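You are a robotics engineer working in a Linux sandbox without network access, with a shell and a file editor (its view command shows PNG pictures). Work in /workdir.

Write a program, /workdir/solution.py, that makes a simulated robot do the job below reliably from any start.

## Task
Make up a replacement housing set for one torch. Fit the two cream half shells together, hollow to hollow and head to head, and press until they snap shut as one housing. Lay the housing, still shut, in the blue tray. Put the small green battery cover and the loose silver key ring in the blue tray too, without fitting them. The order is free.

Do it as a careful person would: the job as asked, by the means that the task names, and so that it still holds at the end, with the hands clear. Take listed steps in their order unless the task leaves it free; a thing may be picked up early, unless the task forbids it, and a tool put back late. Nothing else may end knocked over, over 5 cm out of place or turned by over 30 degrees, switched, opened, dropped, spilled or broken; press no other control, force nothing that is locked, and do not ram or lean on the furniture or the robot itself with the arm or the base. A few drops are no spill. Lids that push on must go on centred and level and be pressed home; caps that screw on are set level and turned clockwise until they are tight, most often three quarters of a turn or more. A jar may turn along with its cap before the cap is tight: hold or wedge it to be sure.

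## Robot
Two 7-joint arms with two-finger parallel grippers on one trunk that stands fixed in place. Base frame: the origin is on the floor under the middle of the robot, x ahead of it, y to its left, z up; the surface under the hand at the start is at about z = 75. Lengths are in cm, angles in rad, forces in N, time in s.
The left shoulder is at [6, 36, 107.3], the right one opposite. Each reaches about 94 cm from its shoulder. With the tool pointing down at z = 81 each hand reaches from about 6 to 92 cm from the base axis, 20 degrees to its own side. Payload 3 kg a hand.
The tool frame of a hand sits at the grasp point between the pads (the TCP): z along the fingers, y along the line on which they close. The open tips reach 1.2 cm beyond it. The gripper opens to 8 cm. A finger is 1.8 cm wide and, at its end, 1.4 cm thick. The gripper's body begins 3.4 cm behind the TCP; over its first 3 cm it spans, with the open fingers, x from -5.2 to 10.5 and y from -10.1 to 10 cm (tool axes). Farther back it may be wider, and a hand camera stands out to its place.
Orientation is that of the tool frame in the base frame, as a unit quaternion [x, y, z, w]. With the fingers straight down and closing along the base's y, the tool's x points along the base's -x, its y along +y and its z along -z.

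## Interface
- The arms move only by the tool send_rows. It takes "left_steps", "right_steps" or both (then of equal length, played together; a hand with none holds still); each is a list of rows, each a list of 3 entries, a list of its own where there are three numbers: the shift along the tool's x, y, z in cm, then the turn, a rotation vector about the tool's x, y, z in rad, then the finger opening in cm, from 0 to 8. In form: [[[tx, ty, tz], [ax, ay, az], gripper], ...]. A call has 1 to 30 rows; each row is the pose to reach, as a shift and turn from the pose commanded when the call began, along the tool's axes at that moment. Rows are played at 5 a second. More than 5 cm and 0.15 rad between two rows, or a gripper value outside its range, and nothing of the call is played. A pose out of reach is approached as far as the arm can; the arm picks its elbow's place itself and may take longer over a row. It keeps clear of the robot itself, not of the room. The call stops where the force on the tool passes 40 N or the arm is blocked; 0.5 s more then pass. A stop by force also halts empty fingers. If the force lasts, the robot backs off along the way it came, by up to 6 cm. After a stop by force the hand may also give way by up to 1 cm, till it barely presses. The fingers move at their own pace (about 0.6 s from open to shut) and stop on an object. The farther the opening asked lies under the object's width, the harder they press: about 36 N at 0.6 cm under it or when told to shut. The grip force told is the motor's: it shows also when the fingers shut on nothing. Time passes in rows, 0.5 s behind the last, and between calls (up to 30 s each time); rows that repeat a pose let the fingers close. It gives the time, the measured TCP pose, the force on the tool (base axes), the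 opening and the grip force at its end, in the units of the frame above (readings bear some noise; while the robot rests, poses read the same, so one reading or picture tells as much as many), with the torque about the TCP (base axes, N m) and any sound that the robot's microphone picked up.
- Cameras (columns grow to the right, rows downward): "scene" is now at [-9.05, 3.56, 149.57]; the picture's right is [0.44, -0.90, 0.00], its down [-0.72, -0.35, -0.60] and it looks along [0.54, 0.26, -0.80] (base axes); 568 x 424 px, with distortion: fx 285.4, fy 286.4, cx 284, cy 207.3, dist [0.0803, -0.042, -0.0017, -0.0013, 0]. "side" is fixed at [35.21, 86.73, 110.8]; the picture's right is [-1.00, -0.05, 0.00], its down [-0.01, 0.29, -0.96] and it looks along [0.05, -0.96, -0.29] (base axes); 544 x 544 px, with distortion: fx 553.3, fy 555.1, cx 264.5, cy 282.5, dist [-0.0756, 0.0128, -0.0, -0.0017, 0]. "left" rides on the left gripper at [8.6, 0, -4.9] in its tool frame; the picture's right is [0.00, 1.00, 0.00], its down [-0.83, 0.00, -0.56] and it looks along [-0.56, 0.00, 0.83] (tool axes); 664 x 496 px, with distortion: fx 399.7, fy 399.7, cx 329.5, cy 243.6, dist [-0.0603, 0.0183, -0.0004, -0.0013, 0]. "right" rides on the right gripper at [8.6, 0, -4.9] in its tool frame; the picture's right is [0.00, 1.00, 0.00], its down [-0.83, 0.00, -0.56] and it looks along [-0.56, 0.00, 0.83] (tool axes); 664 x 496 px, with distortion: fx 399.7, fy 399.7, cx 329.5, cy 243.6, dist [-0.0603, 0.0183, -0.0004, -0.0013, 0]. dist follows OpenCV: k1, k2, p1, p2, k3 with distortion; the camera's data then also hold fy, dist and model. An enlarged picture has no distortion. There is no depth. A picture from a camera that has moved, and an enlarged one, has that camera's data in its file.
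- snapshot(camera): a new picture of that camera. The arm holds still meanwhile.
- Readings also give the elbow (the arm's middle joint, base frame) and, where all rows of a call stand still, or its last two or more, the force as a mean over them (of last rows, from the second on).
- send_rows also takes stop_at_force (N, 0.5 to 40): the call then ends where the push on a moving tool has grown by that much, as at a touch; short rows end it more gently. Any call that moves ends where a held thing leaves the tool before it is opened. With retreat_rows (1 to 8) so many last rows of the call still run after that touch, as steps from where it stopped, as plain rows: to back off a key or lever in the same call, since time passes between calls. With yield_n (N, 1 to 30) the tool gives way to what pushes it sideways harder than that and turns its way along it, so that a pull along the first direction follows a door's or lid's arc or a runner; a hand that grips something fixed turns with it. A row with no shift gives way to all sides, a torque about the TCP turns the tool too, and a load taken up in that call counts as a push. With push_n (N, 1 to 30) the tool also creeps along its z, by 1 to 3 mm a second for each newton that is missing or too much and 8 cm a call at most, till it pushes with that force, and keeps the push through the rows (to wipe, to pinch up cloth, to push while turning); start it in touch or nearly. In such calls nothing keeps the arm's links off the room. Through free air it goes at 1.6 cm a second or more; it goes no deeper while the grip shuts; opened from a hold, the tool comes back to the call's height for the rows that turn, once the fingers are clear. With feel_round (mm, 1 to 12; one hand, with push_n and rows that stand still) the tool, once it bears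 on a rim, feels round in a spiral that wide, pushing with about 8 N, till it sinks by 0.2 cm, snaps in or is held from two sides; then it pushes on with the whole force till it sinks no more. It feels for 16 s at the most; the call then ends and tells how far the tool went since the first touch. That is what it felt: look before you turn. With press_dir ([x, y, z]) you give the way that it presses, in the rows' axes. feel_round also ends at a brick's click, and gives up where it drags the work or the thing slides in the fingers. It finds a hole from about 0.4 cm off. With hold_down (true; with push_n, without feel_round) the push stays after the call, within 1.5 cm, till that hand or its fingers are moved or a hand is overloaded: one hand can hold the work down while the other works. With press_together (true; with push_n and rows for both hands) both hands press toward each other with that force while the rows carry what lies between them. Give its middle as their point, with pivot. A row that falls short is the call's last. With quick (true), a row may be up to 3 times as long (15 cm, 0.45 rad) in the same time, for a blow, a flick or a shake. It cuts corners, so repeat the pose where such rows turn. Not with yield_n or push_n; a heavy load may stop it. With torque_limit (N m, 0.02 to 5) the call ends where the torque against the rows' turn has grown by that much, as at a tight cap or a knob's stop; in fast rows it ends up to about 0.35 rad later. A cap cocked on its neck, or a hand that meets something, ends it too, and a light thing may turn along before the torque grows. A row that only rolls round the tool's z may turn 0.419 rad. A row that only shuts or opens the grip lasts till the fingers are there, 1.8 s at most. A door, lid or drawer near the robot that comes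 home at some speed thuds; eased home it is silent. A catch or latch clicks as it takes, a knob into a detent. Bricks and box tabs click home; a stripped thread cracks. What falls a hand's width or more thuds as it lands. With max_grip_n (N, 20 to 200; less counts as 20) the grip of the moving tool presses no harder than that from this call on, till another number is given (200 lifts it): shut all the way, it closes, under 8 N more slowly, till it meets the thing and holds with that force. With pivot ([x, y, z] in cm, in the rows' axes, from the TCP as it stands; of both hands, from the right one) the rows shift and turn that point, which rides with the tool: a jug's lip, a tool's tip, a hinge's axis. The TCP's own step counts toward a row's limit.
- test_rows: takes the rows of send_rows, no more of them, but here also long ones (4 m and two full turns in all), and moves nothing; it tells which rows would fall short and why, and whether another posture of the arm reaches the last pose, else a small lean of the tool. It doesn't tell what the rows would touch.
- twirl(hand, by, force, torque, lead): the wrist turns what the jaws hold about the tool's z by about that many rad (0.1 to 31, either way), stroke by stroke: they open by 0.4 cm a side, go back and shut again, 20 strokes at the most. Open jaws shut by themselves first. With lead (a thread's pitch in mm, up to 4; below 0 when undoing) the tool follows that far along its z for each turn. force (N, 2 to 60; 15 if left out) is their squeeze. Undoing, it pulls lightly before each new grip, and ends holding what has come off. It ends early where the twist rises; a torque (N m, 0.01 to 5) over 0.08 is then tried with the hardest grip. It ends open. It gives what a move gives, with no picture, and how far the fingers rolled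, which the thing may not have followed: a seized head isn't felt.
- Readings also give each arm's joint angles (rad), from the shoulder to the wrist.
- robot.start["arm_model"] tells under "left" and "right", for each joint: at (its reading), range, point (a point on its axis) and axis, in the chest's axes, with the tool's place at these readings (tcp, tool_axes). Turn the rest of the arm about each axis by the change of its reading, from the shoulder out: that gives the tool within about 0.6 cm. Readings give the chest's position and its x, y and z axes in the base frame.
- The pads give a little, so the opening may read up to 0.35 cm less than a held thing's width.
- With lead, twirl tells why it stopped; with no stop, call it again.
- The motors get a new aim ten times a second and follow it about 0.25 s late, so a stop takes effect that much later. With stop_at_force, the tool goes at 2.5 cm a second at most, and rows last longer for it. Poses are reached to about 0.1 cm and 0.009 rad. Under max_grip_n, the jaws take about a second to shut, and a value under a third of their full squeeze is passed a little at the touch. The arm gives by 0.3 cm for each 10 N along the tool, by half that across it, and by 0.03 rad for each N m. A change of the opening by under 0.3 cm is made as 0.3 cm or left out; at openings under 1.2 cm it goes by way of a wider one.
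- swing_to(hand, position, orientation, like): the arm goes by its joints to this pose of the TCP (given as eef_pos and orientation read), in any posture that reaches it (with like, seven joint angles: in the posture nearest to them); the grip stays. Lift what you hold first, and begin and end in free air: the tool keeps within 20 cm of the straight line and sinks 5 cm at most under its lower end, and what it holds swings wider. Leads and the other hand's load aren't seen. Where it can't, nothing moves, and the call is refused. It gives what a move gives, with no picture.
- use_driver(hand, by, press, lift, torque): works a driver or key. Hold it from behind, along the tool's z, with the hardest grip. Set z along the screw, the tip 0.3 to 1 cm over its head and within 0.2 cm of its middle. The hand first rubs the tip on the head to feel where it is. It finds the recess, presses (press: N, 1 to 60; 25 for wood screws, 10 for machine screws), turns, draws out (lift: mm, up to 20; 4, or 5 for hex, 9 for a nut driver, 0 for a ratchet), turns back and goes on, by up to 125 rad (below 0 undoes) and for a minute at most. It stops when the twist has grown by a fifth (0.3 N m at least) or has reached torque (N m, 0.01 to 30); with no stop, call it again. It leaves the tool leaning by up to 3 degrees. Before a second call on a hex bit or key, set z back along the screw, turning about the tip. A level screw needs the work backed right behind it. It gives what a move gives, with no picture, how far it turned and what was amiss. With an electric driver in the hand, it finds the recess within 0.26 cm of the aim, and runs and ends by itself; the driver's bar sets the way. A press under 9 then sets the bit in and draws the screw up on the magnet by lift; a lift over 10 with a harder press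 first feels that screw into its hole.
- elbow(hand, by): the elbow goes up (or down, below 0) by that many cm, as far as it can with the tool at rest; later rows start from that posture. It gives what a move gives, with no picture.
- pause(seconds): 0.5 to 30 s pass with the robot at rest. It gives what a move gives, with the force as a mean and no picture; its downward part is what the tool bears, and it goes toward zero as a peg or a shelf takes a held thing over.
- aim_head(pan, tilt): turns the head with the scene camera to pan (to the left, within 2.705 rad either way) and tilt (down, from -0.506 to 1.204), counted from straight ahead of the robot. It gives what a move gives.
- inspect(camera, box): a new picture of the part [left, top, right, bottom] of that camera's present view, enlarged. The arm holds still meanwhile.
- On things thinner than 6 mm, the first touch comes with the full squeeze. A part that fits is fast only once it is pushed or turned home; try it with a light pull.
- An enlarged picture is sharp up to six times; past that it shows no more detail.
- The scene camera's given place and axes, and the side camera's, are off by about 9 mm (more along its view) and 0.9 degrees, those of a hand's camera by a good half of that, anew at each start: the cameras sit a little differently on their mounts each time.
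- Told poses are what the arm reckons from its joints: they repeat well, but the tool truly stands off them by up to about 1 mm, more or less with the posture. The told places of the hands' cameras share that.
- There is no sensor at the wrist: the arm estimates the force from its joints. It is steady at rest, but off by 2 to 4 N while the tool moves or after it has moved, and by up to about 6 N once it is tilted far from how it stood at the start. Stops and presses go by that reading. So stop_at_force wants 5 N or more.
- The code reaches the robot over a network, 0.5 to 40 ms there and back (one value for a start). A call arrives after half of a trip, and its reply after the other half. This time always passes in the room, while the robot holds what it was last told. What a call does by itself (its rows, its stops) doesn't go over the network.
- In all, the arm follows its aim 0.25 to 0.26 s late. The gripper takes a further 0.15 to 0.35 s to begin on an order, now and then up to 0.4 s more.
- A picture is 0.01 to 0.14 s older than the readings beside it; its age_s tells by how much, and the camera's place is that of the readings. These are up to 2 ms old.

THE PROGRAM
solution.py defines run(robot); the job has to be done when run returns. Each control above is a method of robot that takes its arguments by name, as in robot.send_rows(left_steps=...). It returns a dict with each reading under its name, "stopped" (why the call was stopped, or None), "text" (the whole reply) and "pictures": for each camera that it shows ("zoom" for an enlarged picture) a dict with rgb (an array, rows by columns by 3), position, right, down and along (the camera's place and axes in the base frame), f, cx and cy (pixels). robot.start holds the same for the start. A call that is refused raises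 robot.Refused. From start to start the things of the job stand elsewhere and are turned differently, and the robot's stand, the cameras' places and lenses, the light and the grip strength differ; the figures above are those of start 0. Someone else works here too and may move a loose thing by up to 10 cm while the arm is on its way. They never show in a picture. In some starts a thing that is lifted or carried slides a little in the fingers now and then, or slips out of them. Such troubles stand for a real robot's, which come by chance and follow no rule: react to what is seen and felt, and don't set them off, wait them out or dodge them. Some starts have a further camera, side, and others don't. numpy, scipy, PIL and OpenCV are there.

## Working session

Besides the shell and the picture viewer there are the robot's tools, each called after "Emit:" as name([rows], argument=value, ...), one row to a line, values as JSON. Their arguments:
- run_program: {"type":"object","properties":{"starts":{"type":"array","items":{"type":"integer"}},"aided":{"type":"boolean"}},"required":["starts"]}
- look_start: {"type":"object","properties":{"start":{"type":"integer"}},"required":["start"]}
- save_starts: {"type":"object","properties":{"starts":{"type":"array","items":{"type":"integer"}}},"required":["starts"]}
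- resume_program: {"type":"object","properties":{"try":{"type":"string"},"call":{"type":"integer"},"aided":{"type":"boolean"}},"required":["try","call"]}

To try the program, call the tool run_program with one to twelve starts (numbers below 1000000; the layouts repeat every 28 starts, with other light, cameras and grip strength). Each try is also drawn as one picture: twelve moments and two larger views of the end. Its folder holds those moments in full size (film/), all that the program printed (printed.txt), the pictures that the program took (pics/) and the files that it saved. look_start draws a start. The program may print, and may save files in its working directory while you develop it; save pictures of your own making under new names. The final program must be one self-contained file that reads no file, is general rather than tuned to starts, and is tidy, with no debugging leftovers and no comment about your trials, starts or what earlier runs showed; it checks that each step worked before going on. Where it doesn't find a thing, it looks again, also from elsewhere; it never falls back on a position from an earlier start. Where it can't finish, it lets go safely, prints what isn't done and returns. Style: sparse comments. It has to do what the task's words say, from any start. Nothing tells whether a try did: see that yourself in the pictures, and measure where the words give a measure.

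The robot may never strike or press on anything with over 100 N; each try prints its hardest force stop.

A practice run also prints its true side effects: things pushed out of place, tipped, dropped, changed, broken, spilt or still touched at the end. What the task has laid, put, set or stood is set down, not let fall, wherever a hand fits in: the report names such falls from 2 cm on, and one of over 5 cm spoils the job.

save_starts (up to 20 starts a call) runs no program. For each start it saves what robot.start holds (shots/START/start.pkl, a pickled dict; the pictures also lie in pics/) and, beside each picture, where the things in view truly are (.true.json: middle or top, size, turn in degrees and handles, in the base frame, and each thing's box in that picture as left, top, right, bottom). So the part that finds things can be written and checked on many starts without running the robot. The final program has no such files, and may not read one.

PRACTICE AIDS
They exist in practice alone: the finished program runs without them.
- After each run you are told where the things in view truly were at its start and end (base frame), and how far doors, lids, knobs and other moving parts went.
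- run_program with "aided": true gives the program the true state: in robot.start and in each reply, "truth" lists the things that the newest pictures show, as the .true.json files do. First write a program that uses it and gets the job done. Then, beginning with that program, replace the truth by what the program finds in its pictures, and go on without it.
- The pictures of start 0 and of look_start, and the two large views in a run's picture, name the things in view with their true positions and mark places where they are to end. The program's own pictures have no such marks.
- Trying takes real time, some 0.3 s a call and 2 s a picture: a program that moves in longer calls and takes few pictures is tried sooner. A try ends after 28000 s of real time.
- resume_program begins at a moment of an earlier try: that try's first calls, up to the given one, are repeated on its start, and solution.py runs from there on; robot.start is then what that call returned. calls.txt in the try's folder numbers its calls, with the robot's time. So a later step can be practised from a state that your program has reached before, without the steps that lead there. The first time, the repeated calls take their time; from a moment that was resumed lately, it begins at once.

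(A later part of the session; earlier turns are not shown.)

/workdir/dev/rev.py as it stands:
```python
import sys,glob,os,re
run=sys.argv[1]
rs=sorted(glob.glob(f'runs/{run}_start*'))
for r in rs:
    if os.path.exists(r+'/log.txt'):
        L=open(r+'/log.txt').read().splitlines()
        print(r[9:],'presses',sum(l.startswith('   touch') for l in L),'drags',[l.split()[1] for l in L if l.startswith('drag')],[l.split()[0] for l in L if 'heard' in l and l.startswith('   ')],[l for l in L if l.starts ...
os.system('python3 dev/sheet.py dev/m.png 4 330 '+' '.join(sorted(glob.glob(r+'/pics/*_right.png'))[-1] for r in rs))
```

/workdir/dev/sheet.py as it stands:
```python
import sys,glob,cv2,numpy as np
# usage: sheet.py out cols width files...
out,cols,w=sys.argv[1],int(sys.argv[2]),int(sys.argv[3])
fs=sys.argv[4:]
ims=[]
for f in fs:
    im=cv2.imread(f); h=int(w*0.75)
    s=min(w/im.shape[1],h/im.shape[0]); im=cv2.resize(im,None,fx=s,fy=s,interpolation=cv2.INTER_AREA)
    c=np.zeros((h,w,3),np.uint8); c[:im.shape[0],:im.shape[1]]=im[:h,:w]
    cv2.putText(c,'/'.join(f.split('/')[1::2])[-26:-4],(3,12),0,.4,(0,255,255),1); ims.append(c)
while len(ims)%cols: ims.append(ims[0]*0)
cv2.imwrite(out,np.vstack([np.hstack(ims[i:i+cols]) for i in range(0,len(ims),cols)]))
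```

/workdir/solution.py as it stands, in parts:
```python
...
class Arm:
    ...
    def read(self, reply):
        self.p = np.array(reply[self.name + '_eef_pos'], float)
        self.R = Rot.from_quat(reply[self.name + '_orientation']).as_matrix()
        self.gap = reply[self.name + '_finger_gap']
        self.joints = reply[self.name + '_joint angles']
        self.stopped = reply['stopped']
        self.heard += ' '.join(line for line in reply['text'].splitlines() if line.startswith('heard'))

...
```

View /workdir/runs/079_start319/film.png

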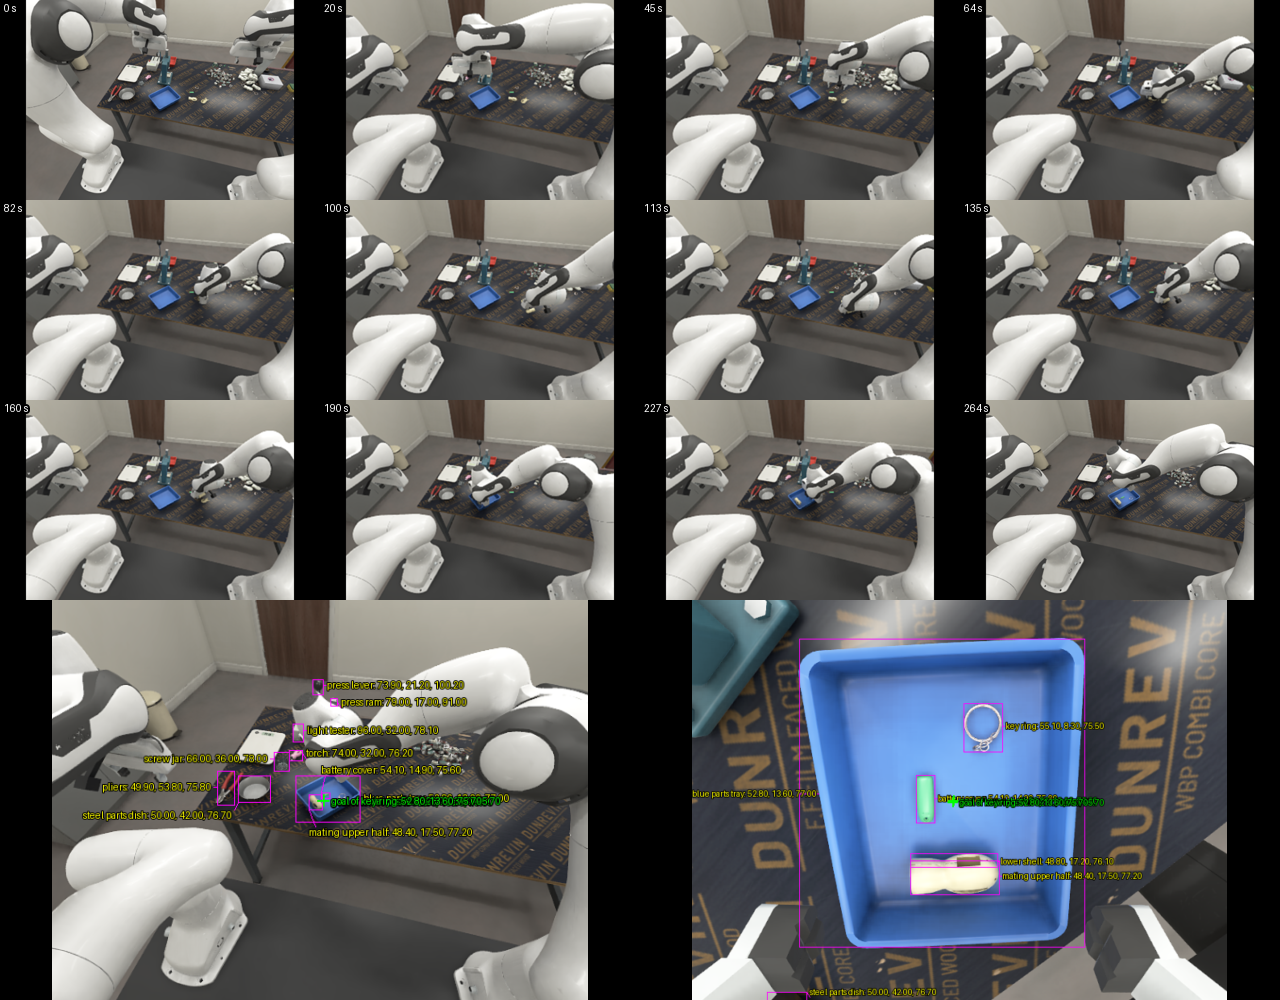

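Emit:
run_program(starts=[320,321,322,323,324,325,326,327,328,329,330,331])

```text
start 320: the program ran to its end; ended at 211 s after 126 calls; force stops 1, the hardest at 40 N; side effects: none; picture: runs/080_start320/film.png
truly, at the start (base frame, cm): lower shell middle [32.6, -16.1, 75.7], turned -26.0 degrees; blue parts tray top [44.5, 15.5, 75.3], turned 7.0 degrees; battery cover middle [55.8, -19.3, 75.2], turned 28.0 degrees; blue parts tray middle [44.5, 15.5, 77.0], turned 7.0 degrees; key ring middle [58.9, -32.0, 75.1], turned 80.0 degrees; press lever middle [63.9, 26.2, 100.2], turned to -0.0 degrees (shut 0.0, open 100.0); press ram middle [69.0, 22.0, 91.0], slid to -0.0 (shut 0.0, open 5.2); torch button middle [63.0, 36.3, 76.4], slid to -0.0 (shut 0.0, open 0.1); torch middle [64.0, 37.0, 76.2], turned 159.0 degrees; light module middle [68.1, -26.9, 75.5], turned -96.0 degrees; torch middle [67.8, -45.2, 76.2], turned 64.0 degrees; screw jar middle [56.0, 41.0, 78.0], turned 90.0 degrees; torch button middle [69.0, -45.1, 76.4], slid to -0.0 (shut 0.0, open 0.1); light module middle [68.4, -21.1, 75.7], turned -131.0 degrees; light module middle [72.0, -30.9, 75.5], turned -80.0 degrees; light module middle [72.3, -25.5, 75.7], turned 59.0 degrees
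truly, at the end (base frame, cm): lower shell middle [43.6, 20.8, 76.1], turned 8.0 degrees; blue parts tray top [44.4, 15.6, 75.3], turned 7.0 degrees; battery cover middle [43.5, 15.5, 75.6], turned 96.0 degrees; blue parts tray middle [44.4, 15.6, 77.0], turned 7.0 degrees; key ring middle [46.7, 10.1, 75.5], turned 165.0 degrees; mating upper half middle [43.5, 21.3, 77.2], turned 8.0 degrees; press lever middle [63.9, 26.2, 100.2], turned to -0.0 degrees (shut 0.0, open 100.0); press ram middle [69.0, 22.0, 91.0], slid to -0.0 (shut 0.0, open 5.2); screw jar middle [56.0, 41.0, 78.0], turned 90.0 degrees; torch button middle [63.0, 36.3, 76.4], slid to -0.0 (shut 0.0, open 0.1); torch middle [64.0, 37.0, 76.2], turned 159.0 degrees; steel parts dish middle [40.0, 47.0, 76.7], turned 90.0 degrees; pliers middle [39.9, 58.8, 75.8], turned -180.0 degrees; light tester middle [86.0, 37.0, 78.1], turned 90.0 degrees
truly, parts that move: press lever turns from 0 (shut) to 100 (open) degrees: -0 at the start, -0 to -0 on the way, -0 at the end; press ram slides from 0 (shut) to 52 (open) mm: -0 at the start, -0 to -0 on the way, -0 at the end; torch button slides from 0 (shut) to 1 (open) mm: -0 at the start, -0 to -0 on the way, -0 at the end; module switch slides from 0 (shut) to 0 (open) mm: -0 at the start, -0 to -0 on the way, -0 at the end
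Trying again: the ring is not held

start 321: the program ran to its end; ended at 169 s after 103 calls; force stops 0; side effects: none; picture: runs/080_start321/film.png
truly, at the start (base frame, cm): lower shell middle [51.2, -18.5, 75.7], turned 134.0 degrees; blue parts tray top [42.7, 24.8, 75.3], turned 88.0 degrees; battery cover middle [68.2, -6.5, 75.2], turned 136.0 degrees; blue parts tray middle [42.7, 24.8, 77.0], turned 88.0 degrees; key ring middle [63.6, -4.5, 75.1], turned -99.0 degrees; press lever middle [68.9, 26.2, 100.2], turned to -0.0 degrees (shut 0.0, open 100.0); light module middle [73.4, -21.1, 75.7], turned -131.0 degrees; light module middle [73.1, -26.9, 75.5], turned -96.0 degrees; light module middle [76.6, -22.7, 75.7], turned -106.0 degrees; light module middle [77.3, -25.5, 75.7], turned 59.0 degrees; light module middle [77.0, -30.9, 75.5], turned -80.0 degrees; light module middle [81.3, -23.7, 75.7], turned -144.0 degrees; light module middle [83.0, -21.3, 75.8], turned -68.0 degrees; light module middle [81.5, -27.5, 75.7], turned -95.0 degrees; light module middle [85.0, -21.4, 75.7], turned -45.0 degrees; light module middle [85.3, -28.3, 76.8], turned -43.0 degrees
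truly, at the end (base frame, cm): lower shell middle [40.8, 27.4, 76.1], turned 179.0 degrees; blue parts tray top [42.7, 25.0, 75.3], turned 89.0 degrees; battery cover middle [40.7, 22.1, 75.6], turned 88.0 degrees; blue parts tray middle [42.7, 25.0, 77.0], turned 89.0 degrees; key ring middle [46.6, 21.7, 75.7], turned -50.0 degrees; mating upper half middle [40.8, 26.9, 77.2], turned 179.0 degrees; steel parts dish middle [45.0, 47.0, 76.7], turned 90.0 degrees; press lever middle [68.9, 26.2, 100.2], turned to -0.0 degrees (shut 0.0, open 100.0); screw jar middle [61.0, 41.0, 78.0], turned 90.0 degrees; press ram middle [74.0, 22.0, 91.0], slid to -0.0 (shut 0.0, open 5.2); torch middle [69.0, 37.0, 76.2], turned 159.0 degrees; pliers middle [44.9, 58.8, 75.8], turned -180.0 degrees; kitchen scale middle [71.0, 54.0, 75.9], turned 90.0 degrees
truly, parts that move: press lever turns from 0 (shut) to 100 (open) degrees: -0 at the start, -0 to -0 on the way, -0 at the end; press ram slides from 0 (shut) to 52 (open) mm: -0 at the start, -0 to -0 on the way, -0 at the end; torch button slides from 0 (shut) to 1 (open) mm: -0 at the start, -0 to -0 on the way, -0 at the end; module switch slides from 0 (shut) to 0 (open) mm: -0 at the start, -0 to -0 on the way, -0 at the end; tester power slider slides from 0 (shut) to 10 (open) mm: 0 at the start, 0 to 0 on the way, 0 at the end

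start 322: the program ran to its end; ended at 202 s after 114 calls; force stops 0; side effects: none; picture: runs/080_start322/film.png
truly, at the start (base frame, cm): lower shell middle [34.1, -11.4, 75.7], turned 44.0 degrees; blue parts tray top [36.9, 16.0, 75.3], turned -3.0 degrees; battery cover middle [62.9, 2.9, 75.2], turned 141.0 degrees; blue parts tray middle [36.9, 16.0, 77.0], turned -3.0 degrees; key ring middle [61.2, -4.8, 75.1], turned -114.0 degrees; press lever middle [68.9, 31.2, 100.2], turned to -0.0 degrees (shut 0.0, open 100.0); mating upper half middle [52.8, 2.0, 75.7], turned 90.0 degrees; press ram middle [74.0, 27.0, 91.0], slid to -0.0 (shut 0.0, open 5.2); light module middle [73.4, -16.1, 75.7], turned -131.0 degrees; light module middle [73.1, -21.9, 75.5], turned -96.0 degrees; light module middle [76.6, -17.7, 75.7], turned -106.0 degrees; light module middle [77.3, -20.5, 75.7], turned 59.0 degrees; light module middle [77.0, -25.9, 75.5], turned -80.0 degrees; screw jar middle [61.0, 46.0, 78.0], turned 90.0 degrees; light module middle [81.3, -18.7, 75.7], turned -144.0 degrees; torch button middle [68.0, 41.3, 76.4], slid to -0.0 (shut 0.0, open 0.1)
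truly, at the end (base frame, cm): lower shell middle [37.1, 21.5, 76.1], turned -2.0 degrees; blue parts tray top [36.8, 16.1, 75.3], turned -3.0 degrees; battery cover middle [38.9, 16.0, 75.6], turned 87.0 degrees; blue parts tray middle [36.8, 16.1, 77.0], turned -3.0 degrees; key ring middle [38.7, 10.9, 75.5], turned -58.0 degrees; mating upper half middle [37.1, 21.9, 77.2], turned -2.0 degrees; press lever middle [68.9, 31.2, 100.2], turned to -0.0 degrees (shut 0.0, open 100.0); steel parts dish middle [45.0, 52.0, 76.7], turned 90.0 degrees; press ram middle [74.0, 27.0, 91.0], slid to -0.0 (shut 0.0, open 5.2); screw jar middle [61.0, 46.0, 78.0], turned 90.0 degrees; pliers middle [44.9, 63.8, 75.8], turned -180.0 degrees; torch button middle [68.0, 41.3, 76.4], slid to -0.0 (shut 0.0, open 0.1); torch middle [69.0, 42.0, 76.2], turned 159.0 degrees
truly, parts that move: press lever turns from 0 (shut) to 100 (open) degrees: -0 at the start, -0 to -0 on the way, -0 at the end; press ram slides from 0 (shut) to 52 (open) mm: -0 at the start, -0 to -0 on the way, -0 at the end; torch button slides from 0 (shut) to 1 (open) mm: -0 at the start, -0 to -0 on the way, -0 at the end

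start 323: the program ran to its end; ended at 209 s after 119 calls; force stops 0; side effects: none; picture: runs/080_start323/film.png
truly, at the start (base frame, cm): lower shell middle [29.9, -20.2, 75.7], turned -25.0 degrees; blue parts tray top [36.7, 17.4, 75.3], turned 143.0 degrees; battery cover middle [60.3, -17.3, 75.2], turned 18.0 degrees; blue parts tray middle [36.7, 17.4, 77.0], turned 143.0 degrees; key ring middle [60.3, -21.5, 75.1], turned -27.0 degrees; press lever middle [63.9, 26.2, 100.2], turned to -0.0 degrees (shut 0.0, open 100.0); press ram middle [69.0, 22.0, 91.0], slid to -0.0 (shut 0.0, open 5.2); mating upper half middle [47.8, -3.0, 75.7], turned 90.0 degrees; light module middle [68.1, -26.9, 75.5], turned -96.0 degrees; light module middle [68.4, -21.1, 75.7], turned -131.0 degrees; screw jar middle [56.0, 41.0, 78.0], turned 90.0 degrees; light module middle [72.3, -25.5, 75.7], turned 59.0 degrees; light module middle [71.6, -22.7, 75.7], turned -106.0 degrees; light module middle [72.0, -30.9, 75.5], turned -80.0 degrees; torch button middle [63.0, 36.3, 76.4], slid to -0.0 (shut 0.0, open 0.1); torch middle [64.0, 37.0, 76.2], turned 159.0 degrees
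truly, at the end (base frame, cm): lower shell middle [35.1, 21.2, 76.1], turned 54.0 degrees; blue parts tray top [36.7, 17.5, 75.3], turned 143.0 degrees; battery cover middle [40.3, 17.4, 75.6], turned 143.0 degrees; blue parts tray middle [36.7, 17.5, 77.0], turned 143.0 degrees; key ring middle [36.8, 12.4, 75.5], turned 8.0 degrees; mating upper half middle [34.7, 21.5, 77.2], turned 54.0 degrees; press lever middle [63.9, 26.2, 100.2], turned to -0.0 degrees (shut 0.0, open 100.0); press ram middle [69.0, 22.0, 91.0], slid to -0.0 (shut 0.0, open 5.2); screw jar middle [56.0, 41.0, 78.0], turned 90.0 degrees; steel parts dish middle [40.0, 47.0, 76.7], turned 90.0 degrees; torch button middle [63.0, 36.3, 76.4], slid to -0.0 (shut 0.0, open 0.1); torch middle [64.0, 37.0, 76.2], turned 159.0 degrees; pliers middle [39.9, 58.8, 75.8], turned -180.0 degrees
truly, parts that move: press lever turns from 0 (shut) to 100 (open) degrees: -0 at the start, -0 to -0 on the way, -0 at the end; press ram slides from 0 (shut) to 52 (open) mm: -0 at the start, -0 to -0 on the way, -0 at the end; torch button slides from 0 (shut) to 1 (open) mm: -0 at the start, -0 to -0 on the way, -0 at the end; module switch slides from 0 (shut) to 0 (open) mm: -0 at the start, -0 to -0 on the way, -0 at the end

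start 324: the program ran to its end; ended at 209 s after 125 calls; force stops 0; side effects: none; picture: runs/080_start324/film.png
truly, at the start (base frame, cm): lower shell middle [36.0, -7.9, 75.7], turned 86.0 degrees; blue parts tray top [49.8, 13.6, 75.3], turned 179.0 degrees; battery cover middle [59.2, -6.3, 75.2], turned -76.0 degrees; blue parts tray middle [49.8, 13.6, 77.0], turned 179.0 degrees; key ring middle [67.2, -17.3, 75.1], turned 137.0 degrees; press lever middle [68.9, 21.2, 100.2], turned to -0.0 degrees (shut 0.0, open 100.0); press ram middle [74.0, 17.0, 91.0], slid to -0.0 (shut 0.0, open 5.2); light module middle [73.4, -26.1, 75.7], turned -131.0 degrees; light module middle [73.1, -31.9, 75.5], turned -96.0 degrees; light module middle [76.6, -27.7, 75.7], turned -106.0 degrees; screw jar middle [61.0, 36.0, 78.0], turned 90.0 degrees; light module middle [77.3, -30.5, 75.7], turned 59.0 degrees; mating upper half middle [52.8, -8.0, 75.7], turned 90.0 degrees; light module middle [77.0, -35.9, 75.5], turned -80.0 degrees; light module middle [81.3, -28.7, 75.7], turned -144.0 degrees; torch middle [69.0, 32.0, 76.2], turned 159.0 degrees
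truly, at the end (base frame, cm): lower shell middle [46.3, 15.8, 76.1], turned 89.0 degrees; blue parts tray top [49.8, 13.6, 75.3], turned 179.0 degrees; battery cover middle [52.1, 14.6, 75.6], turned 178.0 degrees; blue parts tray middle [49.8, 13.6, 77.0], turned 179.0 degrees; key ring middle [51.6, 8.6, 75.5], turned 143.0 degrees; mating upper half middle [45.9, 15.8, 77.2], turned 89.0 degrees; press lever middle [68.9, 21.2, 100.2], turned to -0.0 degrees (shut 0.0, open 100.0); press ram middle [74.0, 17.0, 91.0], slid to -0.0 (shut 0.0, open 5.2); screw jar middle [61.0, 36.0, 78.0], turned 90.0 degrees; torch middle [69.0, 32.0, 76.2], turned 159.0 degrees; steel parts dish middle [45.0, 42.0, 76.7], turned 90.0 degrees; pliers middle [44.9, 53.8, 75.8], turned -180.0 degrees; tester power slider middle [85.3, 34.9, 81.7], slid to 0.0 (shut 0.0, open 1.0); light tester middle [91.0, 32.0, 78.1], turned 90.0 degrees; kitchen scale middle [71.0, 49.0, 75.9], turned 90.0 degrees
truly, parts that move: press lever turns from 0 (shut) to 100 (open) degrees: -0 at the start, -0 to -0 on the way, -0 at the end; press ram slides from 0 (shut) to 52 (open) mm: -0 at the start, -0 to -0 on the way, -0 at the end; torch button slides from 0 (shut) to 1 (open) mm: -0 at the start, -0 to -0 on the way, -0 at the end; tester power slider slides from 0 (shut) to 10 (open) mm: 0 at the start, 0 to 0 on the way, 0 at the end

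start 325: the program ran to its end; ended at 170 s after 101 calls; force stops 0; side effects: none; picture: runs/080_start325/film.png
truly, at the start (base frame, cm): lower shell middle [45.6, -12.7, 75.7], turned 49.0 degrees; blue parts tray top [43.4, 17.0, 75.3], turned 110.0 degrees; battery cover middle [59.1, -22.9, 75.2], turned -94.0 degrees; blue parts tray middle [43.4, 17.0, 77.0], turned 110.0 degrees; key ring middle [60.1, -10.1, 75.1], turned -113.0 degrees; press lever middle [63.9, 26.2, 100.2], turned to -0.0 degrees (shut 0.0, open 100.0); press ram middle [69.0, 22.0, 91.0], slid to -0.0 (shut 0.0, open 5.2); light module middle [68.1, -27.0, 75.5], turned -96.0 degrees; light module middle [68.4, -21.1, 75.7], turned -131.0 degrees; light module middle [72.3, -25.5, 75.7], turned 59.0 degrees; light module middle [72.0, -30.9, 75.5], turned -80.0 degrees; light module middle [71.6, -22.7, 75.7], turned -106.0 degrees; torch middle [67.8, -45.2, 76.2], turned 64.0 degrees; mating upper half middle [47.8, -3.0, 75.7], turned 90.0 degrees; screw jar middle [56.0, 41.0, 78.0], turned 90.0 degrees; light module middle [76.5, -27.5, 75.7], turned -95.0 degrees
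truly, at the end (base frame, cm): lower shell middle [40.4, 19.9, 76.1], turned 20.0 degrees; blue parts tray top [43.3, 17.2, 75.3], turned 110.0 degrees; battery cover middle [47.8, 20.7, 75.6], turned -160.0 degrees; blue parts tray middle [43.3, 17.2, 77.0], turned 110.0 degrees; key ring middle [44.5, 14.3, 75.6], turned -15.0 degrees; mating upper half middle [40.2, 20.3, 77.2], turned 20.0 degrees; press lever middle [63.9, 26.2, 100.2], turned to -0.0 degrees (shut 0.0, open 100.0); press ram middle [69.0, 22.0, 91.0], slid to -0.0 (shut 0.0, open 5.2); screw jar middle [56.0, 41.0, 78.0], turned 90.0 degrees; torch button middle [63.0, 36.2, 76.4], slid to -0.0 (shut 0.0, open 0.1); torch middle [64.0, 37.0, 76.2], turned 159.0 degrees; steel parts dish middle [40.0, 47.0, 76.7], turned 90.0 degrees; pliers middle [39.9, 58.8, 75.8], turned 180.0 degrees
truly, parts that move: press lever turns from 0 (shut) to 100 (open) degrees: -0 at the start, -0 to -0 on the way, -0 at the end; press ram slides from 0 (shut) to 52 (open) mm: -0 at the start, -0 to -0 on the way, -0 at the end; torch button slides from 0 (shut) to 1 (open) mm: -0 at the start, -0 to -0 on the way, -0 at the end; module switch slides from 0 (shut) to 0 (open) mm: -0 at the start, -0 to -0 on the way, -0 at the end

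start 326: the program ran to its end; ended at 194 s after 109 calls; force stops 0; side effects: none; picture: runs/080_start326/film.png
truly, at the start (base frame, cm): lower shell middle [45.4, 1.8, 75.7], turned 71.0 degrees; blue parts tray top [39.3, 24.8, 75.3], turned 109.0 degrees; battery cover middle [60.2, -14.1, 75.2], turned 172.0 degrees; blue parts tray middle [39.3, 24.8, 77.0], turned 109.0 degrees; key ring middle [65.2, -27.0, 75.1], turned 121.0 degrees; press lever middle [68.9, 26.2, 100.2], turned to -0.0 degrees (shut 0.0, open 100.0); press ram middle [74.0, 22.0, 91.0], slid to -0.0 (shut 0.0, open 5.2); light module middle [73.4, -21.1, 75.7], turned -131.0 degrees; light module middle [73.1, -26.9, 75.5], turned -96.0 degrees; screw jar middle [61.0, 41.0, 78.0], turned 90.0 degrees; mating upper half middle [52.8, -3.0, 75.7], turned 90.0 degrees; light module middle [76.6, -22.7, 75.7], turned -106.0 degrees; light module middle [77.3, -25.5, 75.7], turned 59.0 degrees; steel parts dish middle [45.0, 47.0, 76.7], turned 90.0 degrees; light module middle [77.0, -30.9, 75.5], turned -80.0 degrees; torch middle [69.0, 37.0, 76.2], turned 159.0 degrees
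truly, at the end (base frame, cm): lower shell middle [39.3, 27.6, 76.1], turned -160.0 degrees; blue parts tray top [39.4, 24.9, 75.3], turned 109.0 degrees; battery cover middle [38.3, 21.7, 75.6], turned -71.0 degrees; blue parts tray middle [39.4, 24.9, 77.0], turned 109.0 degrees; key ring middle [44.1, 23.4, 75.7], turned 150.0 degrees; mating upper half middle [39.5, 27.2, 77.2], turned -160.0 degrees; steel parts dish middle [45.0, 47.0, 76.7], turned 90.0 degrees; screw jar middle [61.0, 41.0, 78.0], turned 90.0 degrees; press lever middle [68.9, 26.2, 100.2], turned to -0.0 degrees (shut 0.0, open 100.0); press ram middle [74.0, 22.0, 91.0], slid to -0.0 (shut 0.0, open 5.2); torch middle [69.0, 37.0, 76.2], turned 159.0 degrees; pliers middle [44.9, 58.8, 75.8], turned -180.0 degrees
truly, parts that move: press lever turns from 0 (shut) to 100 (open) degrees: -0 at the start, -0 to -0 on the way, -0 at the end; press ram slides from 0 (shut) to 52 (open) mm: -0 at the start, -0 to -0 on the way, -0 at the end; torch button slides from 0 (shut) to 1 (open) mm: -0 at the start, -0 to -0 on the way, -0 at the end; module switch slides from 0 (shut) to 0 (open) mm: -0 at the start, -0 to -0 on the way, -0 at the end; tester power slider slides from 0 (shut) to 10 (open) mm: 0 at the start, 0 to 0 on the way, 0 at the end

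start 327: the program ran to its end; ended at 310 s after 190 calls; force stops 0; side effects: none; picture: runs/080_start327/film.png
truly, at the start (base frame, cm): lower shell middle [43.0, -6.3, 75.7], turned -127.0 degrees; blue parts tray top [45.3, 25.1, 75.3], turned 23.0 degrees; battery cover middle [64.0, -17.7, 75.2], turned 137.0 degrees; blue parts tray middle [45.3, 25.1, 77.0], turned 23.0 degrees; key ring middle [73.1, -15.6, 75.1], turned 118.0 degrees; press lever middle [73.9, 26.2, 100.2], turned to -0.0 degrees (shut 0.0, open 100.0); press ram middle [79.0, 22.0, 91.0], slid to -0.0 (shut 0.0, open 5.2); screw jar middle [66.0, 41.0, 78.0], turned 90.0 degrees; torch button middle [73.0, 36.3, 76.4], slid to -0.0 (shut 0.0, open 0.1); torch middle [74.0, 37.0, 76.2], turned 159.0 degrees; light module middle [78.1, -26.9, 75.5], turned -96.0 degrees; light module middle [78.4, -21.1, 75.7], turned -131.0 degrees; steel parts dish middle [50.0, 47.0, 76.7], turned 90.0 degrees; light module middle [82.0, -30.9, 75.5], turned -80.0 degrees; light module middle [82.3, -25.5, 75.7], turned 59.0 degrees; torch middle [77.8, -45.2, 76.2], turned 64.0 degrees
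truly, at the end (base frame, cm): lower shell middle [43.2, 30.2, 76.1], turned 23.0 degrees; blue parts tray top [45.3, 25.2, 75.3], turned 23.0 degrees; battery cover middle [43.1, 22.2, 75.6], turned -158.0 degrees; blue parts tray middle [45.3, 25.2, 77.0], turned 23.0 degrees; key ring middle [49.2, 21.4, 75.5], turned 149.0 degrees; mating upper half middle [43.0, 30.6, 77.2], turned 23.0 degrees; steel parts dish middle [50.0, 47.0, 76.7], turned 90.0 degrees; screw jar middle [66.0, 41.0, 78.0], turned 90.0 degrees; press lever middle [73.9, 26.2, 100.2], turned to -0.0 degrees (shut 0.0, open 100.0); torch button middle [73.0, 36.3, 76.4], slid to -0.0 (shut 0.0, open 0.1); press ram middle [79.0, 22.0, 91.0], slid to -0.0 (shut 0.0, open 5.2); torch middle [74.0, 37.0, 76.2], turned 159.0 degrees; pliers middle [49.9, 58.8, 75.8], turned -180.0 degrees; kitchen scale middle [76.0, 54.0, 75.9], turned 90.0 degrees
truly, parts that move: press lever turns from 0 (shut) to 100 (open) degrees: -0 at the start, -0 to -0 on the way, -0 at the end; press ram slides from 0 (shut) to 52 (open) mm: -0 at the start, -0 to -0 on the way, -0 at the end; torch button slides from 0 (shut) to 1 (open) mm: -0 at the start, -0 to -0 on the way, -0 at the end; module switch slides from 0 (shut) to 0 (open) mm: -0 at the start, -0 to -0 on the way, -0 at the end
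Trying again: the lower is not seen where it lay
Trying again: stopped in row 11 (right hand): the held thing left the tool; the commanded pose is now the measured one
Trying again: stopped in row 4 (right hand): the held thing left the tool; the commanded pose is now the measured one
Trying again: stopped in row 3 (right hand): the held thing left the tool; the commanded pose is now the measured one

start 328: the program ran to its end; ended at 333 s after 202 calls; force stops 0; side effects: none; picture: runs/080_start328/film.png
truly, at the start (base frame, cm): lower shell middle [45.7, -7.2, 75.7], turned 122.0 degrees; blue parts tray top [46.6, 22.0, 75.3], turned -131.0 degrees; battery cover middle [63.5, 3.7, 75.2], turned 108.0 degrees; blue parts tray middle [46.6, 22.0, 77.0], turned -131.0 degrees; key ring middle [62.3, -0.5, 75.1], turned 166.0 degrees; press lever middle [73.9, 31.2, 100.2], turned to -0.0 degrees (shut 0.0, open 100.0); press ram middle [79.0, 27.0, 91.0], slid to -0.0 (shut 0.0, open 5.2); mating upper half middle [57.8, 2.0, 75.7], turned 90.0 degrees; screw jar middle [66.0, 46.0, 78.0], turned 90.0 degrees; torch button middle [73.0, 41.3, 76.4], slid to -0.0 (shut 0.0, open 0.1); torch middle [74.0, 42.0, 76.2], turned 159.0 degrees; steel parts dish middle [50.0, 52.0, 76.7], turned 90.0 degrees; light module middle [78.4, -16.1, 75.7], turned -131.0 degrees; light module middle [78.1, -21.9, 75.5], turned -96.0 degrees; light module middle [81.6, -17.7, 75.7], turned -106.0 degrees; light module middle [82.3, -20.5, 75.7], turned 59.0 degrees
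truly, at the end (base frame, cm): lower shell middle [43.3, 25.1, 76.1], turned -131.0 degrees; blue parts tray top [46.6, 22.0, 75.3], turned -132.0 degrees; battery cover middle [50.1, 23.3, 75.6], turned 48.0 degrees; blue parts tray middle [46.6, 22.0, 77.0], turned -132.0 degrees; key ring middle [49.3, 17.2, 75.5], turned -168.0 degrees; mating upper half middle [43.6, 24.8, 77.2], turned -131.0 degrees; press lever middle [73.9, 31.2, 100.2], turned to -0.0 degrees (shut 0.0, open 100.0); press ram middle [79.0, 27.0, 91.0], slid to -0.0 (shut 0.0, open 5.2); steel parts dish middle [50.0, 52.0, 76.7], turned 90.0 degrees; screw jar middle [66.0, 46.0, 78.0], turned 90.0 degrees; torch button middle [73.0, 41.3, 76.4], slid to -0.0 (shut 0.0, open 0.1); torch middle [74.0, 42.0, 76.2], turned 159.0 degrees; pliers middle [49.9, 63.8, 75.8], turned -180.0 degrees
truly, parts that move: press lever turns from 0 (shut) to 100 (open) degrees: -0 at the start, -0 to -0 on the way, -0 at the end; press ram slides from 0 (shut) to 52 (open) mm: -0 at the start, -0 to -0 on the way, -0 at the end; torch button slides from 0 (shut) to 1 (open) mm: -0 at the start, -0 to -0 on the way, -0 at the end; tuck box lid turns from 0 (shut) to 150 (open) degrees: -0 at the start, -0 to -0 on the way, -0 at the end; module switch slides from 0 (shut) to 0 (open) mm: -0 at the start, -0 to -0 on the way, -0 at the end
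Trying again: stopped in row 7 (right hand): the held thing left the tool; the commanded pose is now the measured one
Trying again: stopped in row 9 (right hand): the held thing left the tool; the commanded pose is now the measured one

start 329: the program ran to its end; ended at 171 s after 98 calls; force stops 0; side effects: none; picture: runs/080_start329/film.png
truly, at the start (base frame, cm): lower shell middle [45.7, -32.7, 75.7], turned 57.0 degrees; blue parts tray top [52.6, 8.9, 75.3], turned 94.0 degrees; battery cover middle [61.3, -9.0, 75.2], turned -59.0 degrees; blue parts tray middle [52.6, 8.9, 77.0], turned 94.0 degrees; key ring middle [64.4, -23.1, 75.1], turned 141.0 degrees; press lever middle [68.9, 21.2, 100.2], turned to -0.0 degrees (shut 0.0, open 100.0); press ram middle [74.0, 17.0, 91.0], slid to -0.0 (shut 0.0, open 5.2); mating upper half middle [52.8, -8.0, 75.7], turned 90.0 degrees; light module middle [73.4, -26.1, 75.7], turned -131.0 degrees; screw jar middle [61.0, 36.0, 78.0], turned 90.0 degrees; light module middle [73.1, -31.9, 75.5], turned -96.0 degrees; torch button middle [68.0, 31.3, 76.4], slid to -0.0 (shut 0.0, open 0.1); torch middle [69.0, 32.0, 76.2], turned 159.0 degrees; light module middle [76.6, -27.7, 75.7], turned -106.0 degrees; light module middle [77.3, -30.5, 75.7], turned 59.0 degrees; light module middle [77.0, -35.9, 75.5], turned -80.0 degrees
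truly, at the end (base frame, cm): lower shell middle [50.7, 12.6, 76.1], turned 5.0 degrees; blue parts tray top [52.6, 9.1, 75.3], turned 94.0 degrees; battery cover middle [47.6, 6.7, 75.6], turned 3.0 degrees; blue parts tray middle [52.6, 9.1, 77.0], turned 94.0 degrees; key ring middle [52.9, 5.9, 75.5], turned 147.0 degrees; mating upper half middle [50.6, 13.0, 77.2], turned 5.0 degrees; press lever middle [68.9, 21.2, 100.2], turned to -0.0 degrees (shut 0.0, open 100.0); press ram middle [74.0, 17.0, 91.0], slid to -0.0 (shut 0.0, open 5.2); torch button middle [68.0, 31.3, 76.4], slid to -0.0 (shut 0.0, open 0.1); screw jar middle [61.0, 36.0, 78.0], turned 90.0 degrees; torch middle [69.0, 32.0, 76.2], turned 159.0 degrees; steel parts dish middle [45.0, 42.0, 76.7], turned 90.0 degrees; pliers middle [44.9, 53.8, 75.8], turned -180.0 degrees; light tester middle [91.0, 32.0, 78.1], turned 90.0 degrees; light module middle [73.4, -26.1, 75.7], turned -131.0 degrees
truly, parts that move: press lever turns from 0 (shut) to 100 (open) degrees: -0 at the start, -0 to -0 on the way, -0 at the end; press ram slides from 0 (shut) to 52 (open) mm: -0 at the start, -0 to -0 on the way, -0 at the end; torch button slides from 0 (shut) to 1 (open) mm: -0 at the start, -0 to -0 on the way, -0 at the end; module switch slides from 0 (shut) to 0 (open) mm: -0 at the start, -0 to -0 on the way, -0 at the end

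start 330: the program ran to its end; ended at 260 s after 152 calls; force stops 0; side effects: key ring was let fall 4 cm into its place; picture: runs/080_start330/film.png
truly, at the start (base frame, cm): lower shell middle [40.5, 2.9, 75.7], turned -180.0 degrees; blue parts tray top [48.9, 28.1, 75.3], turned -129.0 degrees; battery cover middle [61.0, -10.5, 75.2], turned -91.0 degrees; blue parts tray middle [48.9, 28.1, 77.0], turned -129.0 degrees; key ring middle [58.4, -22.2, 75.1], turned 166.0 degrees; press lever middle [68.9, 31.2, 100.2], turned to -0.0 degrees (shut 0.0, open 100.0); press ram middle [74.0, 27.0, 91.0], slid to -0.0 (shut 0.0, open 5.2); screw jar middle [61.0, 46.0, 78.0], turned 90.0 degrees; steel parts dish middle [45.0, 52.0, 76.7], turned 90.0 degrees; torch button middle [68.0, 41.2, 76.4], slid to -0.0 (shut 0.0, open 0.1); torch middle [69.0, 42.0, 76.2], turned 159.0 degrees; light module middle [73.4, -16.1, 75.7], turned -131.0 degrees; light module middle [73.1, -22.0, 75.5], turned -96.0 degrees; light module middle [76.6, -17.7, 75.7], turned -106.0 degrees; light module middle [77.3, -20.5, 75.7], turned 59.0 degrees; mating upper half middle [52.8, 2.0, 75.7], turned 90.0 degrees
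truly, at the end (base frame, cm): lower shell middle [45.3, 31.1, 76.1], turned -128.0 degrees; blue parts tray top [48.9, 28.2, 75.3], turned -129.0 degrees; battery cover middle [50.5, 26.9, 75.6], turned -40.0 degrees; blue parts tray middle [48.9, 28.2, 77.0], turned -129.0 degrees; key ring middle [51.7, 19.9, 75.5], turned -146.0 degrees; mating upper half middle [45.7, 30.8, 77.2], turned -128.0 degrees; press lever middle [68.9, 31.2, 100.2], turned to -0.0 degrees (shut 0.0, open 100.0); press ram middle [74.0, 27.0, 91.0], slid to -0.0 (shut 0.0, open 5.2); screw jar middle [61.0, 46.0, 78.0], turned 90.0 degrees; torch button middle [68.0, 41.2, 76.4], slid to -0.0 (shut 0.0, open 0.1); steel parts dish middle [45.0, 52.0, 76.7], turned 90.0 degrees; torch middle [69.0, 42.0, 76.2], turned 159.0 degrees; pliers middle [44.9, 63.8, 75.8], turned 180.0 degrees; kitchen scale middle [71.0, 59.0, 75.9], turned 90.0 degrees; tester power slider middle [85.3, 44.9, 81.7], slid to 0.0 (shut 0.0, open 1.0); light tester middle [91.0, 42.0, 78.1], turned 90.0 degrees
truly, parts that move: press lever turns from 0 (shut) to 100 (open) degrees: -0 at the start, -0 to -0 on the way, -0 at the end; press ram slides from 0 (shut) to 52 (open) mm: -0 at the start, -0 to -0 on the way, -0 at the end; torch button slides from 0 (shut) to 1 (open) mm: -0 at the start, -0 to -0 on the way, -0 at the end; tester power slider slides from 0 (shut) to 10 (open) mm: 0 at the start, 0 to 0 on the way, 0 at the end; module switch slides from 0 (shut) to 0 (open) mm: -0 at the start, -0 to -0 on the way, -0 at the end
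Trying again: the upper is not held
Trying again: stopped in row 24 (right hand): the held thing left the tool; the commanded pose is now the measured one
Trying again: stopped in row 16 (right hand): the held thing left the tool; the commanded pose is now the measured one

start 331: the program ran to its end; ended at 178 s after 98 calls; force stops 0; side effects: none; picture: runs/080_start331/film.png
truly, at the start (base frame, cm): lower shell middle [35.3, -3.7, 75.7], turned -126.0 degrees; blue parts tray top [40.0, 19.5, 75.3], turned -16.0 degrees; battery cover middle [52.7, -3.9, 75.2], turned -26.0 degrees; blue parts tray middle [40.0, 19.5, 77.0], turned -16.0 degrees; key ring middle [54.3, -27.3, 75.1], turned 108.0 degrees; press lever middle [63.9, 26.2, 100.2], turned to -0.0 degrees (shut 0.0, open 100.0); press ram middle [69.0, 22.0, 91.0], slid to -0.0 (shut 0.0, open 5.2); light module middle [68.4, -21.1, 75.7], turned -131.0 degrees; screw jar middle [56.0, 41.0, 78.0], turned 90.0 degrees; torch button middle [63.0, 36.3, 76.4], slid to -0.0 (shut 0.0, open 0.1); mating upper half middle [47.8, -3.0, 75.7], turned 90.0 degrees; light module middle [68.1, -26.9, 75.5], turned -96.0 degrees; torch middle [64.0, 37.0, 76.2], turned 159.0 degrees; light module middle [71.6, -22.7, 75.7], turned -106.0 degrees; light module middle [72.3, -25.5, 75.7], turned 59.0 degrees; light module middle [72.0, -30.9, 75.5], turned -80.0 degrees
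truly, at the end (base frame, cm): lower shell middle [41.7, 25.0, 76.1], turned -16.0 degrees; blue parts tray top [40.1, 19.6, 75.3], turned -17.0 degrees; battery cover middle [36.8, 19.8, 75.6], turned -17.0 degrees; blue parts tray middle [40.1, 19.6, 77.0], turned -17.0 degrees; key ring middle [40.5, 14.1, 75.7], turned 129.0 degrees; mating upper half middle [41.8, 25.5, 77.2], turned -16.0 degrees; press lever middle [63.9, 26.2, 100.2], turned to -0.0 degrees (shut 0.0, open 100.0); press ram middle [69.0, 22.0, 91.0], slid to -0.0 (shut 0.0, open 5.2); screw jar middle [56.0, 41.0, 78.0], turned 90.0 degrees; steel parts dish middle [40.0, 47.0, 76.7], turned 90.0 degrees; torch button middle [63.0, 36.3, 76.4], slid to -0.0 (shut 0.0, open 0.1); torch middle [64.0, 37.0, 76.2], turned 159.0 degrees; pliers middle [39.9, 58.8, 75.8], turned -180.0 degrees
truly, parts that move: press lever turns from 0 (shut) to 100 (open) degrees: -0 at the start, -0 to -0 on the way, -0 at the end; press ram slides from 0 (shut) to 52 (open) mm: -0 at the start, -0 to -0 on the way, -0 at the end; torch button slides from 0 (shut) to 1 (open) mm: -0 at the start, -0 to -0 on the way, -0 at the end; module switch slides from 0 (shut) to 0 (open) mm: -0 at the start, -0 to -0 on the way, -0 at the end
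```

```bash
cd /workdir && python3 dev/rev.py 080; awk '{printf "%s:%s:%s ", $1,$2,substr($4,1,4)} END{print ""}' runs/080_start320/calls.txt | cut -c1-1500; echo; echo "left the tool:"; grep -l "left the tool" runs/07[89]_*/printed.txt runs/080_*/printed.txt | wc -l; echo "left the tool or not held:"; grep -lE "left the tool|not held" runs/07[89]_*/printed.txt runs/080_*/printed.txt | wc -l;  grep -lE "left the tool|not held|shifted" runs/07[89]_*/printed.txt runs/080_*/printed.txt | wc -l; echo "Not done:"; grep -l "Not done\|Stopped:" runs/07[89]_*/printed.txt runs/080_*/printed.txt | wc -l; md5sum solution.py dev/final_v6.py runs/080_start331/solution.py runs/078_start296/solution.py; grep -nE "open\(|\.load\(|pickle|imread|truth|import " solution.py; python3 - <<'E'
import ast,re,collections
s=open('/workdir/solution.py').read(); t=ast.parse(s)
names=[n.name for n in ast.walk(t) if isinstance(n,(ast.FunctionDef,ast.ClassDef))]+[x.id for n in t.body if isinstance(n,ast.Assign) for g in n.targets for x in ast.walk(g) if isinstance(x,ast.Name)]
print('unused:',[n for n in names if len(re.findall(r'\b'+n+r'\b',s))<2 and n not in('run','__init__','__matmul__')])
E
```

```text
1:3.2:send 2:4.5:send 3:8.0:send 4:10.1:send 5:10.1:snap 6:13.4:send 7:13.5:snap 8:16.4:send 9:16.4:snap 10:19.1:send 11:19.1:snap 12:20.9:send 13:20.9:snap 14:26.4:send 15:26.4:snap 16:29.3:send 17:29.3:snap 18:33.9:send 19:33.9:snap 20:45.2:send 21:45.2:snap 22:45.4:insp 23:48.2:send 24:48.2:snap 25:48.4:insp 26:49.6:send 27:51.1:send 28:51.1:insp 29:52.8:send 30:53.8:send 31:54.7:send 32:57.6:send 33:59.5:send 34:60.8:send 35:61.7:send 36:63.7:send 37:65.4:send 38:67.1:send 39:68.3:send 40:72.2:send 41:72.2:snap 42:72.4:insp 43:76.0:send 44:76.0:snap 45:76.1:insp 46:79.5:send 47:81.0:send 48:81.0:insp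 49:82.8:send 50:85.5:send 51:86.4:send 52:89.3:send 53:91.2:send 54:92.1:send 55:95.8:send 56:95.8:insp 57:95.9:insp 58:97.1:send 59:98.0:send 60:98.9:send 61:101.5:send 62:103.6:send 63:105.7:send 64:107.8:send 65:108.9:send 66:110.5:send 67:112.2:send 68:115.7:send 69:115.7:snap 70:117.9:send 71:119.6:send 72:121.5:send 73:123.3:send 74:124.5:send 75:128.4:send 76:128.4:snap 77:129.6:send 78:131.6:send 79:131.7:insp 80:133.4:send 81:134.3:send 82:136.0:send 83:136.9:send 84:138.5:send 85:139.6:send 86:141.1:send 87:142.8:send 88:144.6:send 89:144.6:snap 90:148.1:send 91:149.6:send 92:149.6:insp 93:151.4:send 94:152.3:send 95:154.7:send 96:155.6:send 97:158.3:send 98:160.2:send 99:162.0:send 100:168.1:send 101:168.1:snap 102:170.2:send 103:171.9:send 104:173.8:send 105:175.5:send 106:176.7:send 107:180.2:send 108:180.2:snap 109:181.6:send 110:183.1:send 111:183.1:insp 112:18

left the tool:
11
left the tool or not held:
15
16
Not done:
0
5b7bc69ed43531fb282194190372ae70  solution.py
5b7bc69ed43531fb282194190372ae70  dev/final_v6.py
5b7bc69ed43531fb282194190372ae70  runs/080_start331/solution.py
5b7bc69ed43531fb282194190372ae70  runs/078_start296/solution.py
2:import collections
3:import contextlib
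4:import itertools
6:import cv2
7:import numpy as np
8:from scipy.interpolate import CubicSpline
9:from scipy.ndimage import binary_fill_holes
10:from scipy.optimize import least_squares
11:from scipy.spatial import cKDTree
12:from scipy.spatial.transform import Rotation as Rot
unused: []
```

View /workdir/dev/m.png

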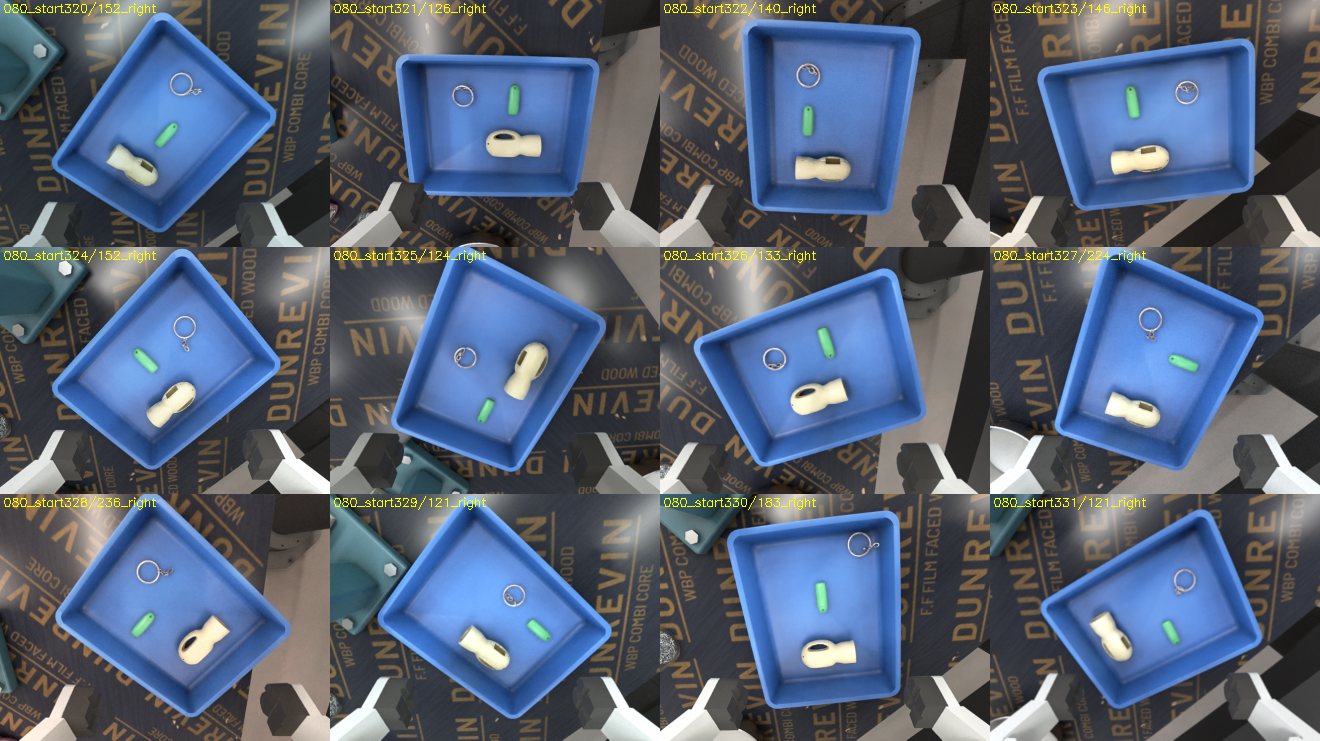

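```bash
cd /workdir && cat > solution.py <<'E'
def run(robot):
    r = robot.start
    print(r['stopped'], r['right_eef_pos'], r['right_force'], r['right_finger_gap'])
E
```

```text
(no output)
```

Emit:
resume_program(try="080_start320", call=84)

```text
start 320: the program ran to its end; ended at 139 s after 0 calls; force stops 1, the hardest at 40 N; side effects: none; picture: runs/081_start320/film.png
truly, at the start (base frame, cm): lower shell middle [32.6, -16.1, 75.7], turned -26.0 degrees; blue parts tray top [44.5, 15.5, 75.3], turned 7.0 degrees; battery cover middle [55.8, -19.3, 75.2], turned 28.0 degrees; blue parts tray middle [44.5, 15.5, 77.0], turned 7.0 degrees; key ring middle [58.9, -32.0, 75.1], turned 80.0 degrees; press lever middle [63.9, 26.2, 100.2], turned to -0.0 degrees (shut 0.0, open 100.0); press ram middle [69.0, 22.0, 91.0], slid to -0.0 (shut 0.0, open 5.2); torch button middle [63.0, 36.3, 76.4], slid to -0.0 (shut 0.0, open 0.1); torch middle [64.0, 37.0, 76.2], turned 159.0 degrees; light module middle [68.1, -26.9, 75.5], turned -96.0 degrees; torch middle [67.8, -45.2, 76.2], turned 64.0 degrees; screw jar middle [56.0, 41.0, 78.0], turned 90.0 degrees; torch button middle [69.0, -45.1, 76.4], slid to -0.0 (shut 0.0, open 0.1); light module middle [68.4, -21.1, 75.7], turned -131.0 degrees; light module middle [72.0, -30.9, 75.5], turned -80.0 degrees; light module middle [72.3, -25.5, 75.7], turned 59.0 degrees
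truly, at the end (base frame, cm): lower shell middle [43.6, 20.8, 76.1], turned 8.0 degrees; blue parts tray top [44.5, 15.5, 75.3], turned 7.0 degrees; battery cover middle [55.8, -19.3, 75.2], turned 28.0 degrees; blue parts tray middle [44.5, 15.5, 77.0], turned 7.0 degrees; key ring middle [59.4, -32.3, 75.1], turned 90.0 degrees; light module middle [68.1, -26.9, 75.5], turned -96.0 degrees; light module middle [72.0, -30.9, 75.5], turned -80.0 degrees; light module middle [72.3, -25.5, 75.7], turned 59.0 degrees; light module middle [68.4, -21.1, 75.7], turned -131.0 degrees; torch middle [67.8, -45.2, 76.2], turned 64.0 degrees; light module middle [71.6, -22.7, 75.7], turned -106.0 degrees; torch button middle [69.0, -45.1, 76.4], slid to -0.0 (shut 0.0, open 0.1); light module middle [76.5, -27.5, 75.7], turned -95.0 degrees; light module middle [77.7, -35.7, 75.7], turned -17.0 degrees; light module middle [76.3, -23.7, 75.7], turned -144.0 degrees; light module middle [79.8, -29.3, 75.5], turned -118.0 degrees
truly, parts that move: press lever turns from 0 (shut) to 100 (open) degrees: -0 at the start, -0 to -0 on the way, -0 at the end; press ram slides from 0 (shut) to 52 (open) mm: -0 at the start, -0 to -0 on the way, -0 at the end; torch button slides from 0 (shut) to 1 (open) mm: -0 at the start, -0 to -0 on the way, -0 at the end
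stopped in row 1 (right hand): the force on the tool passed its limit at 40 N (the readings are from after the stop); the commanded pose is now the measured one [58.89, -32.13, 76.49] [-1.6, -1.7, 0.3] 0.23
```

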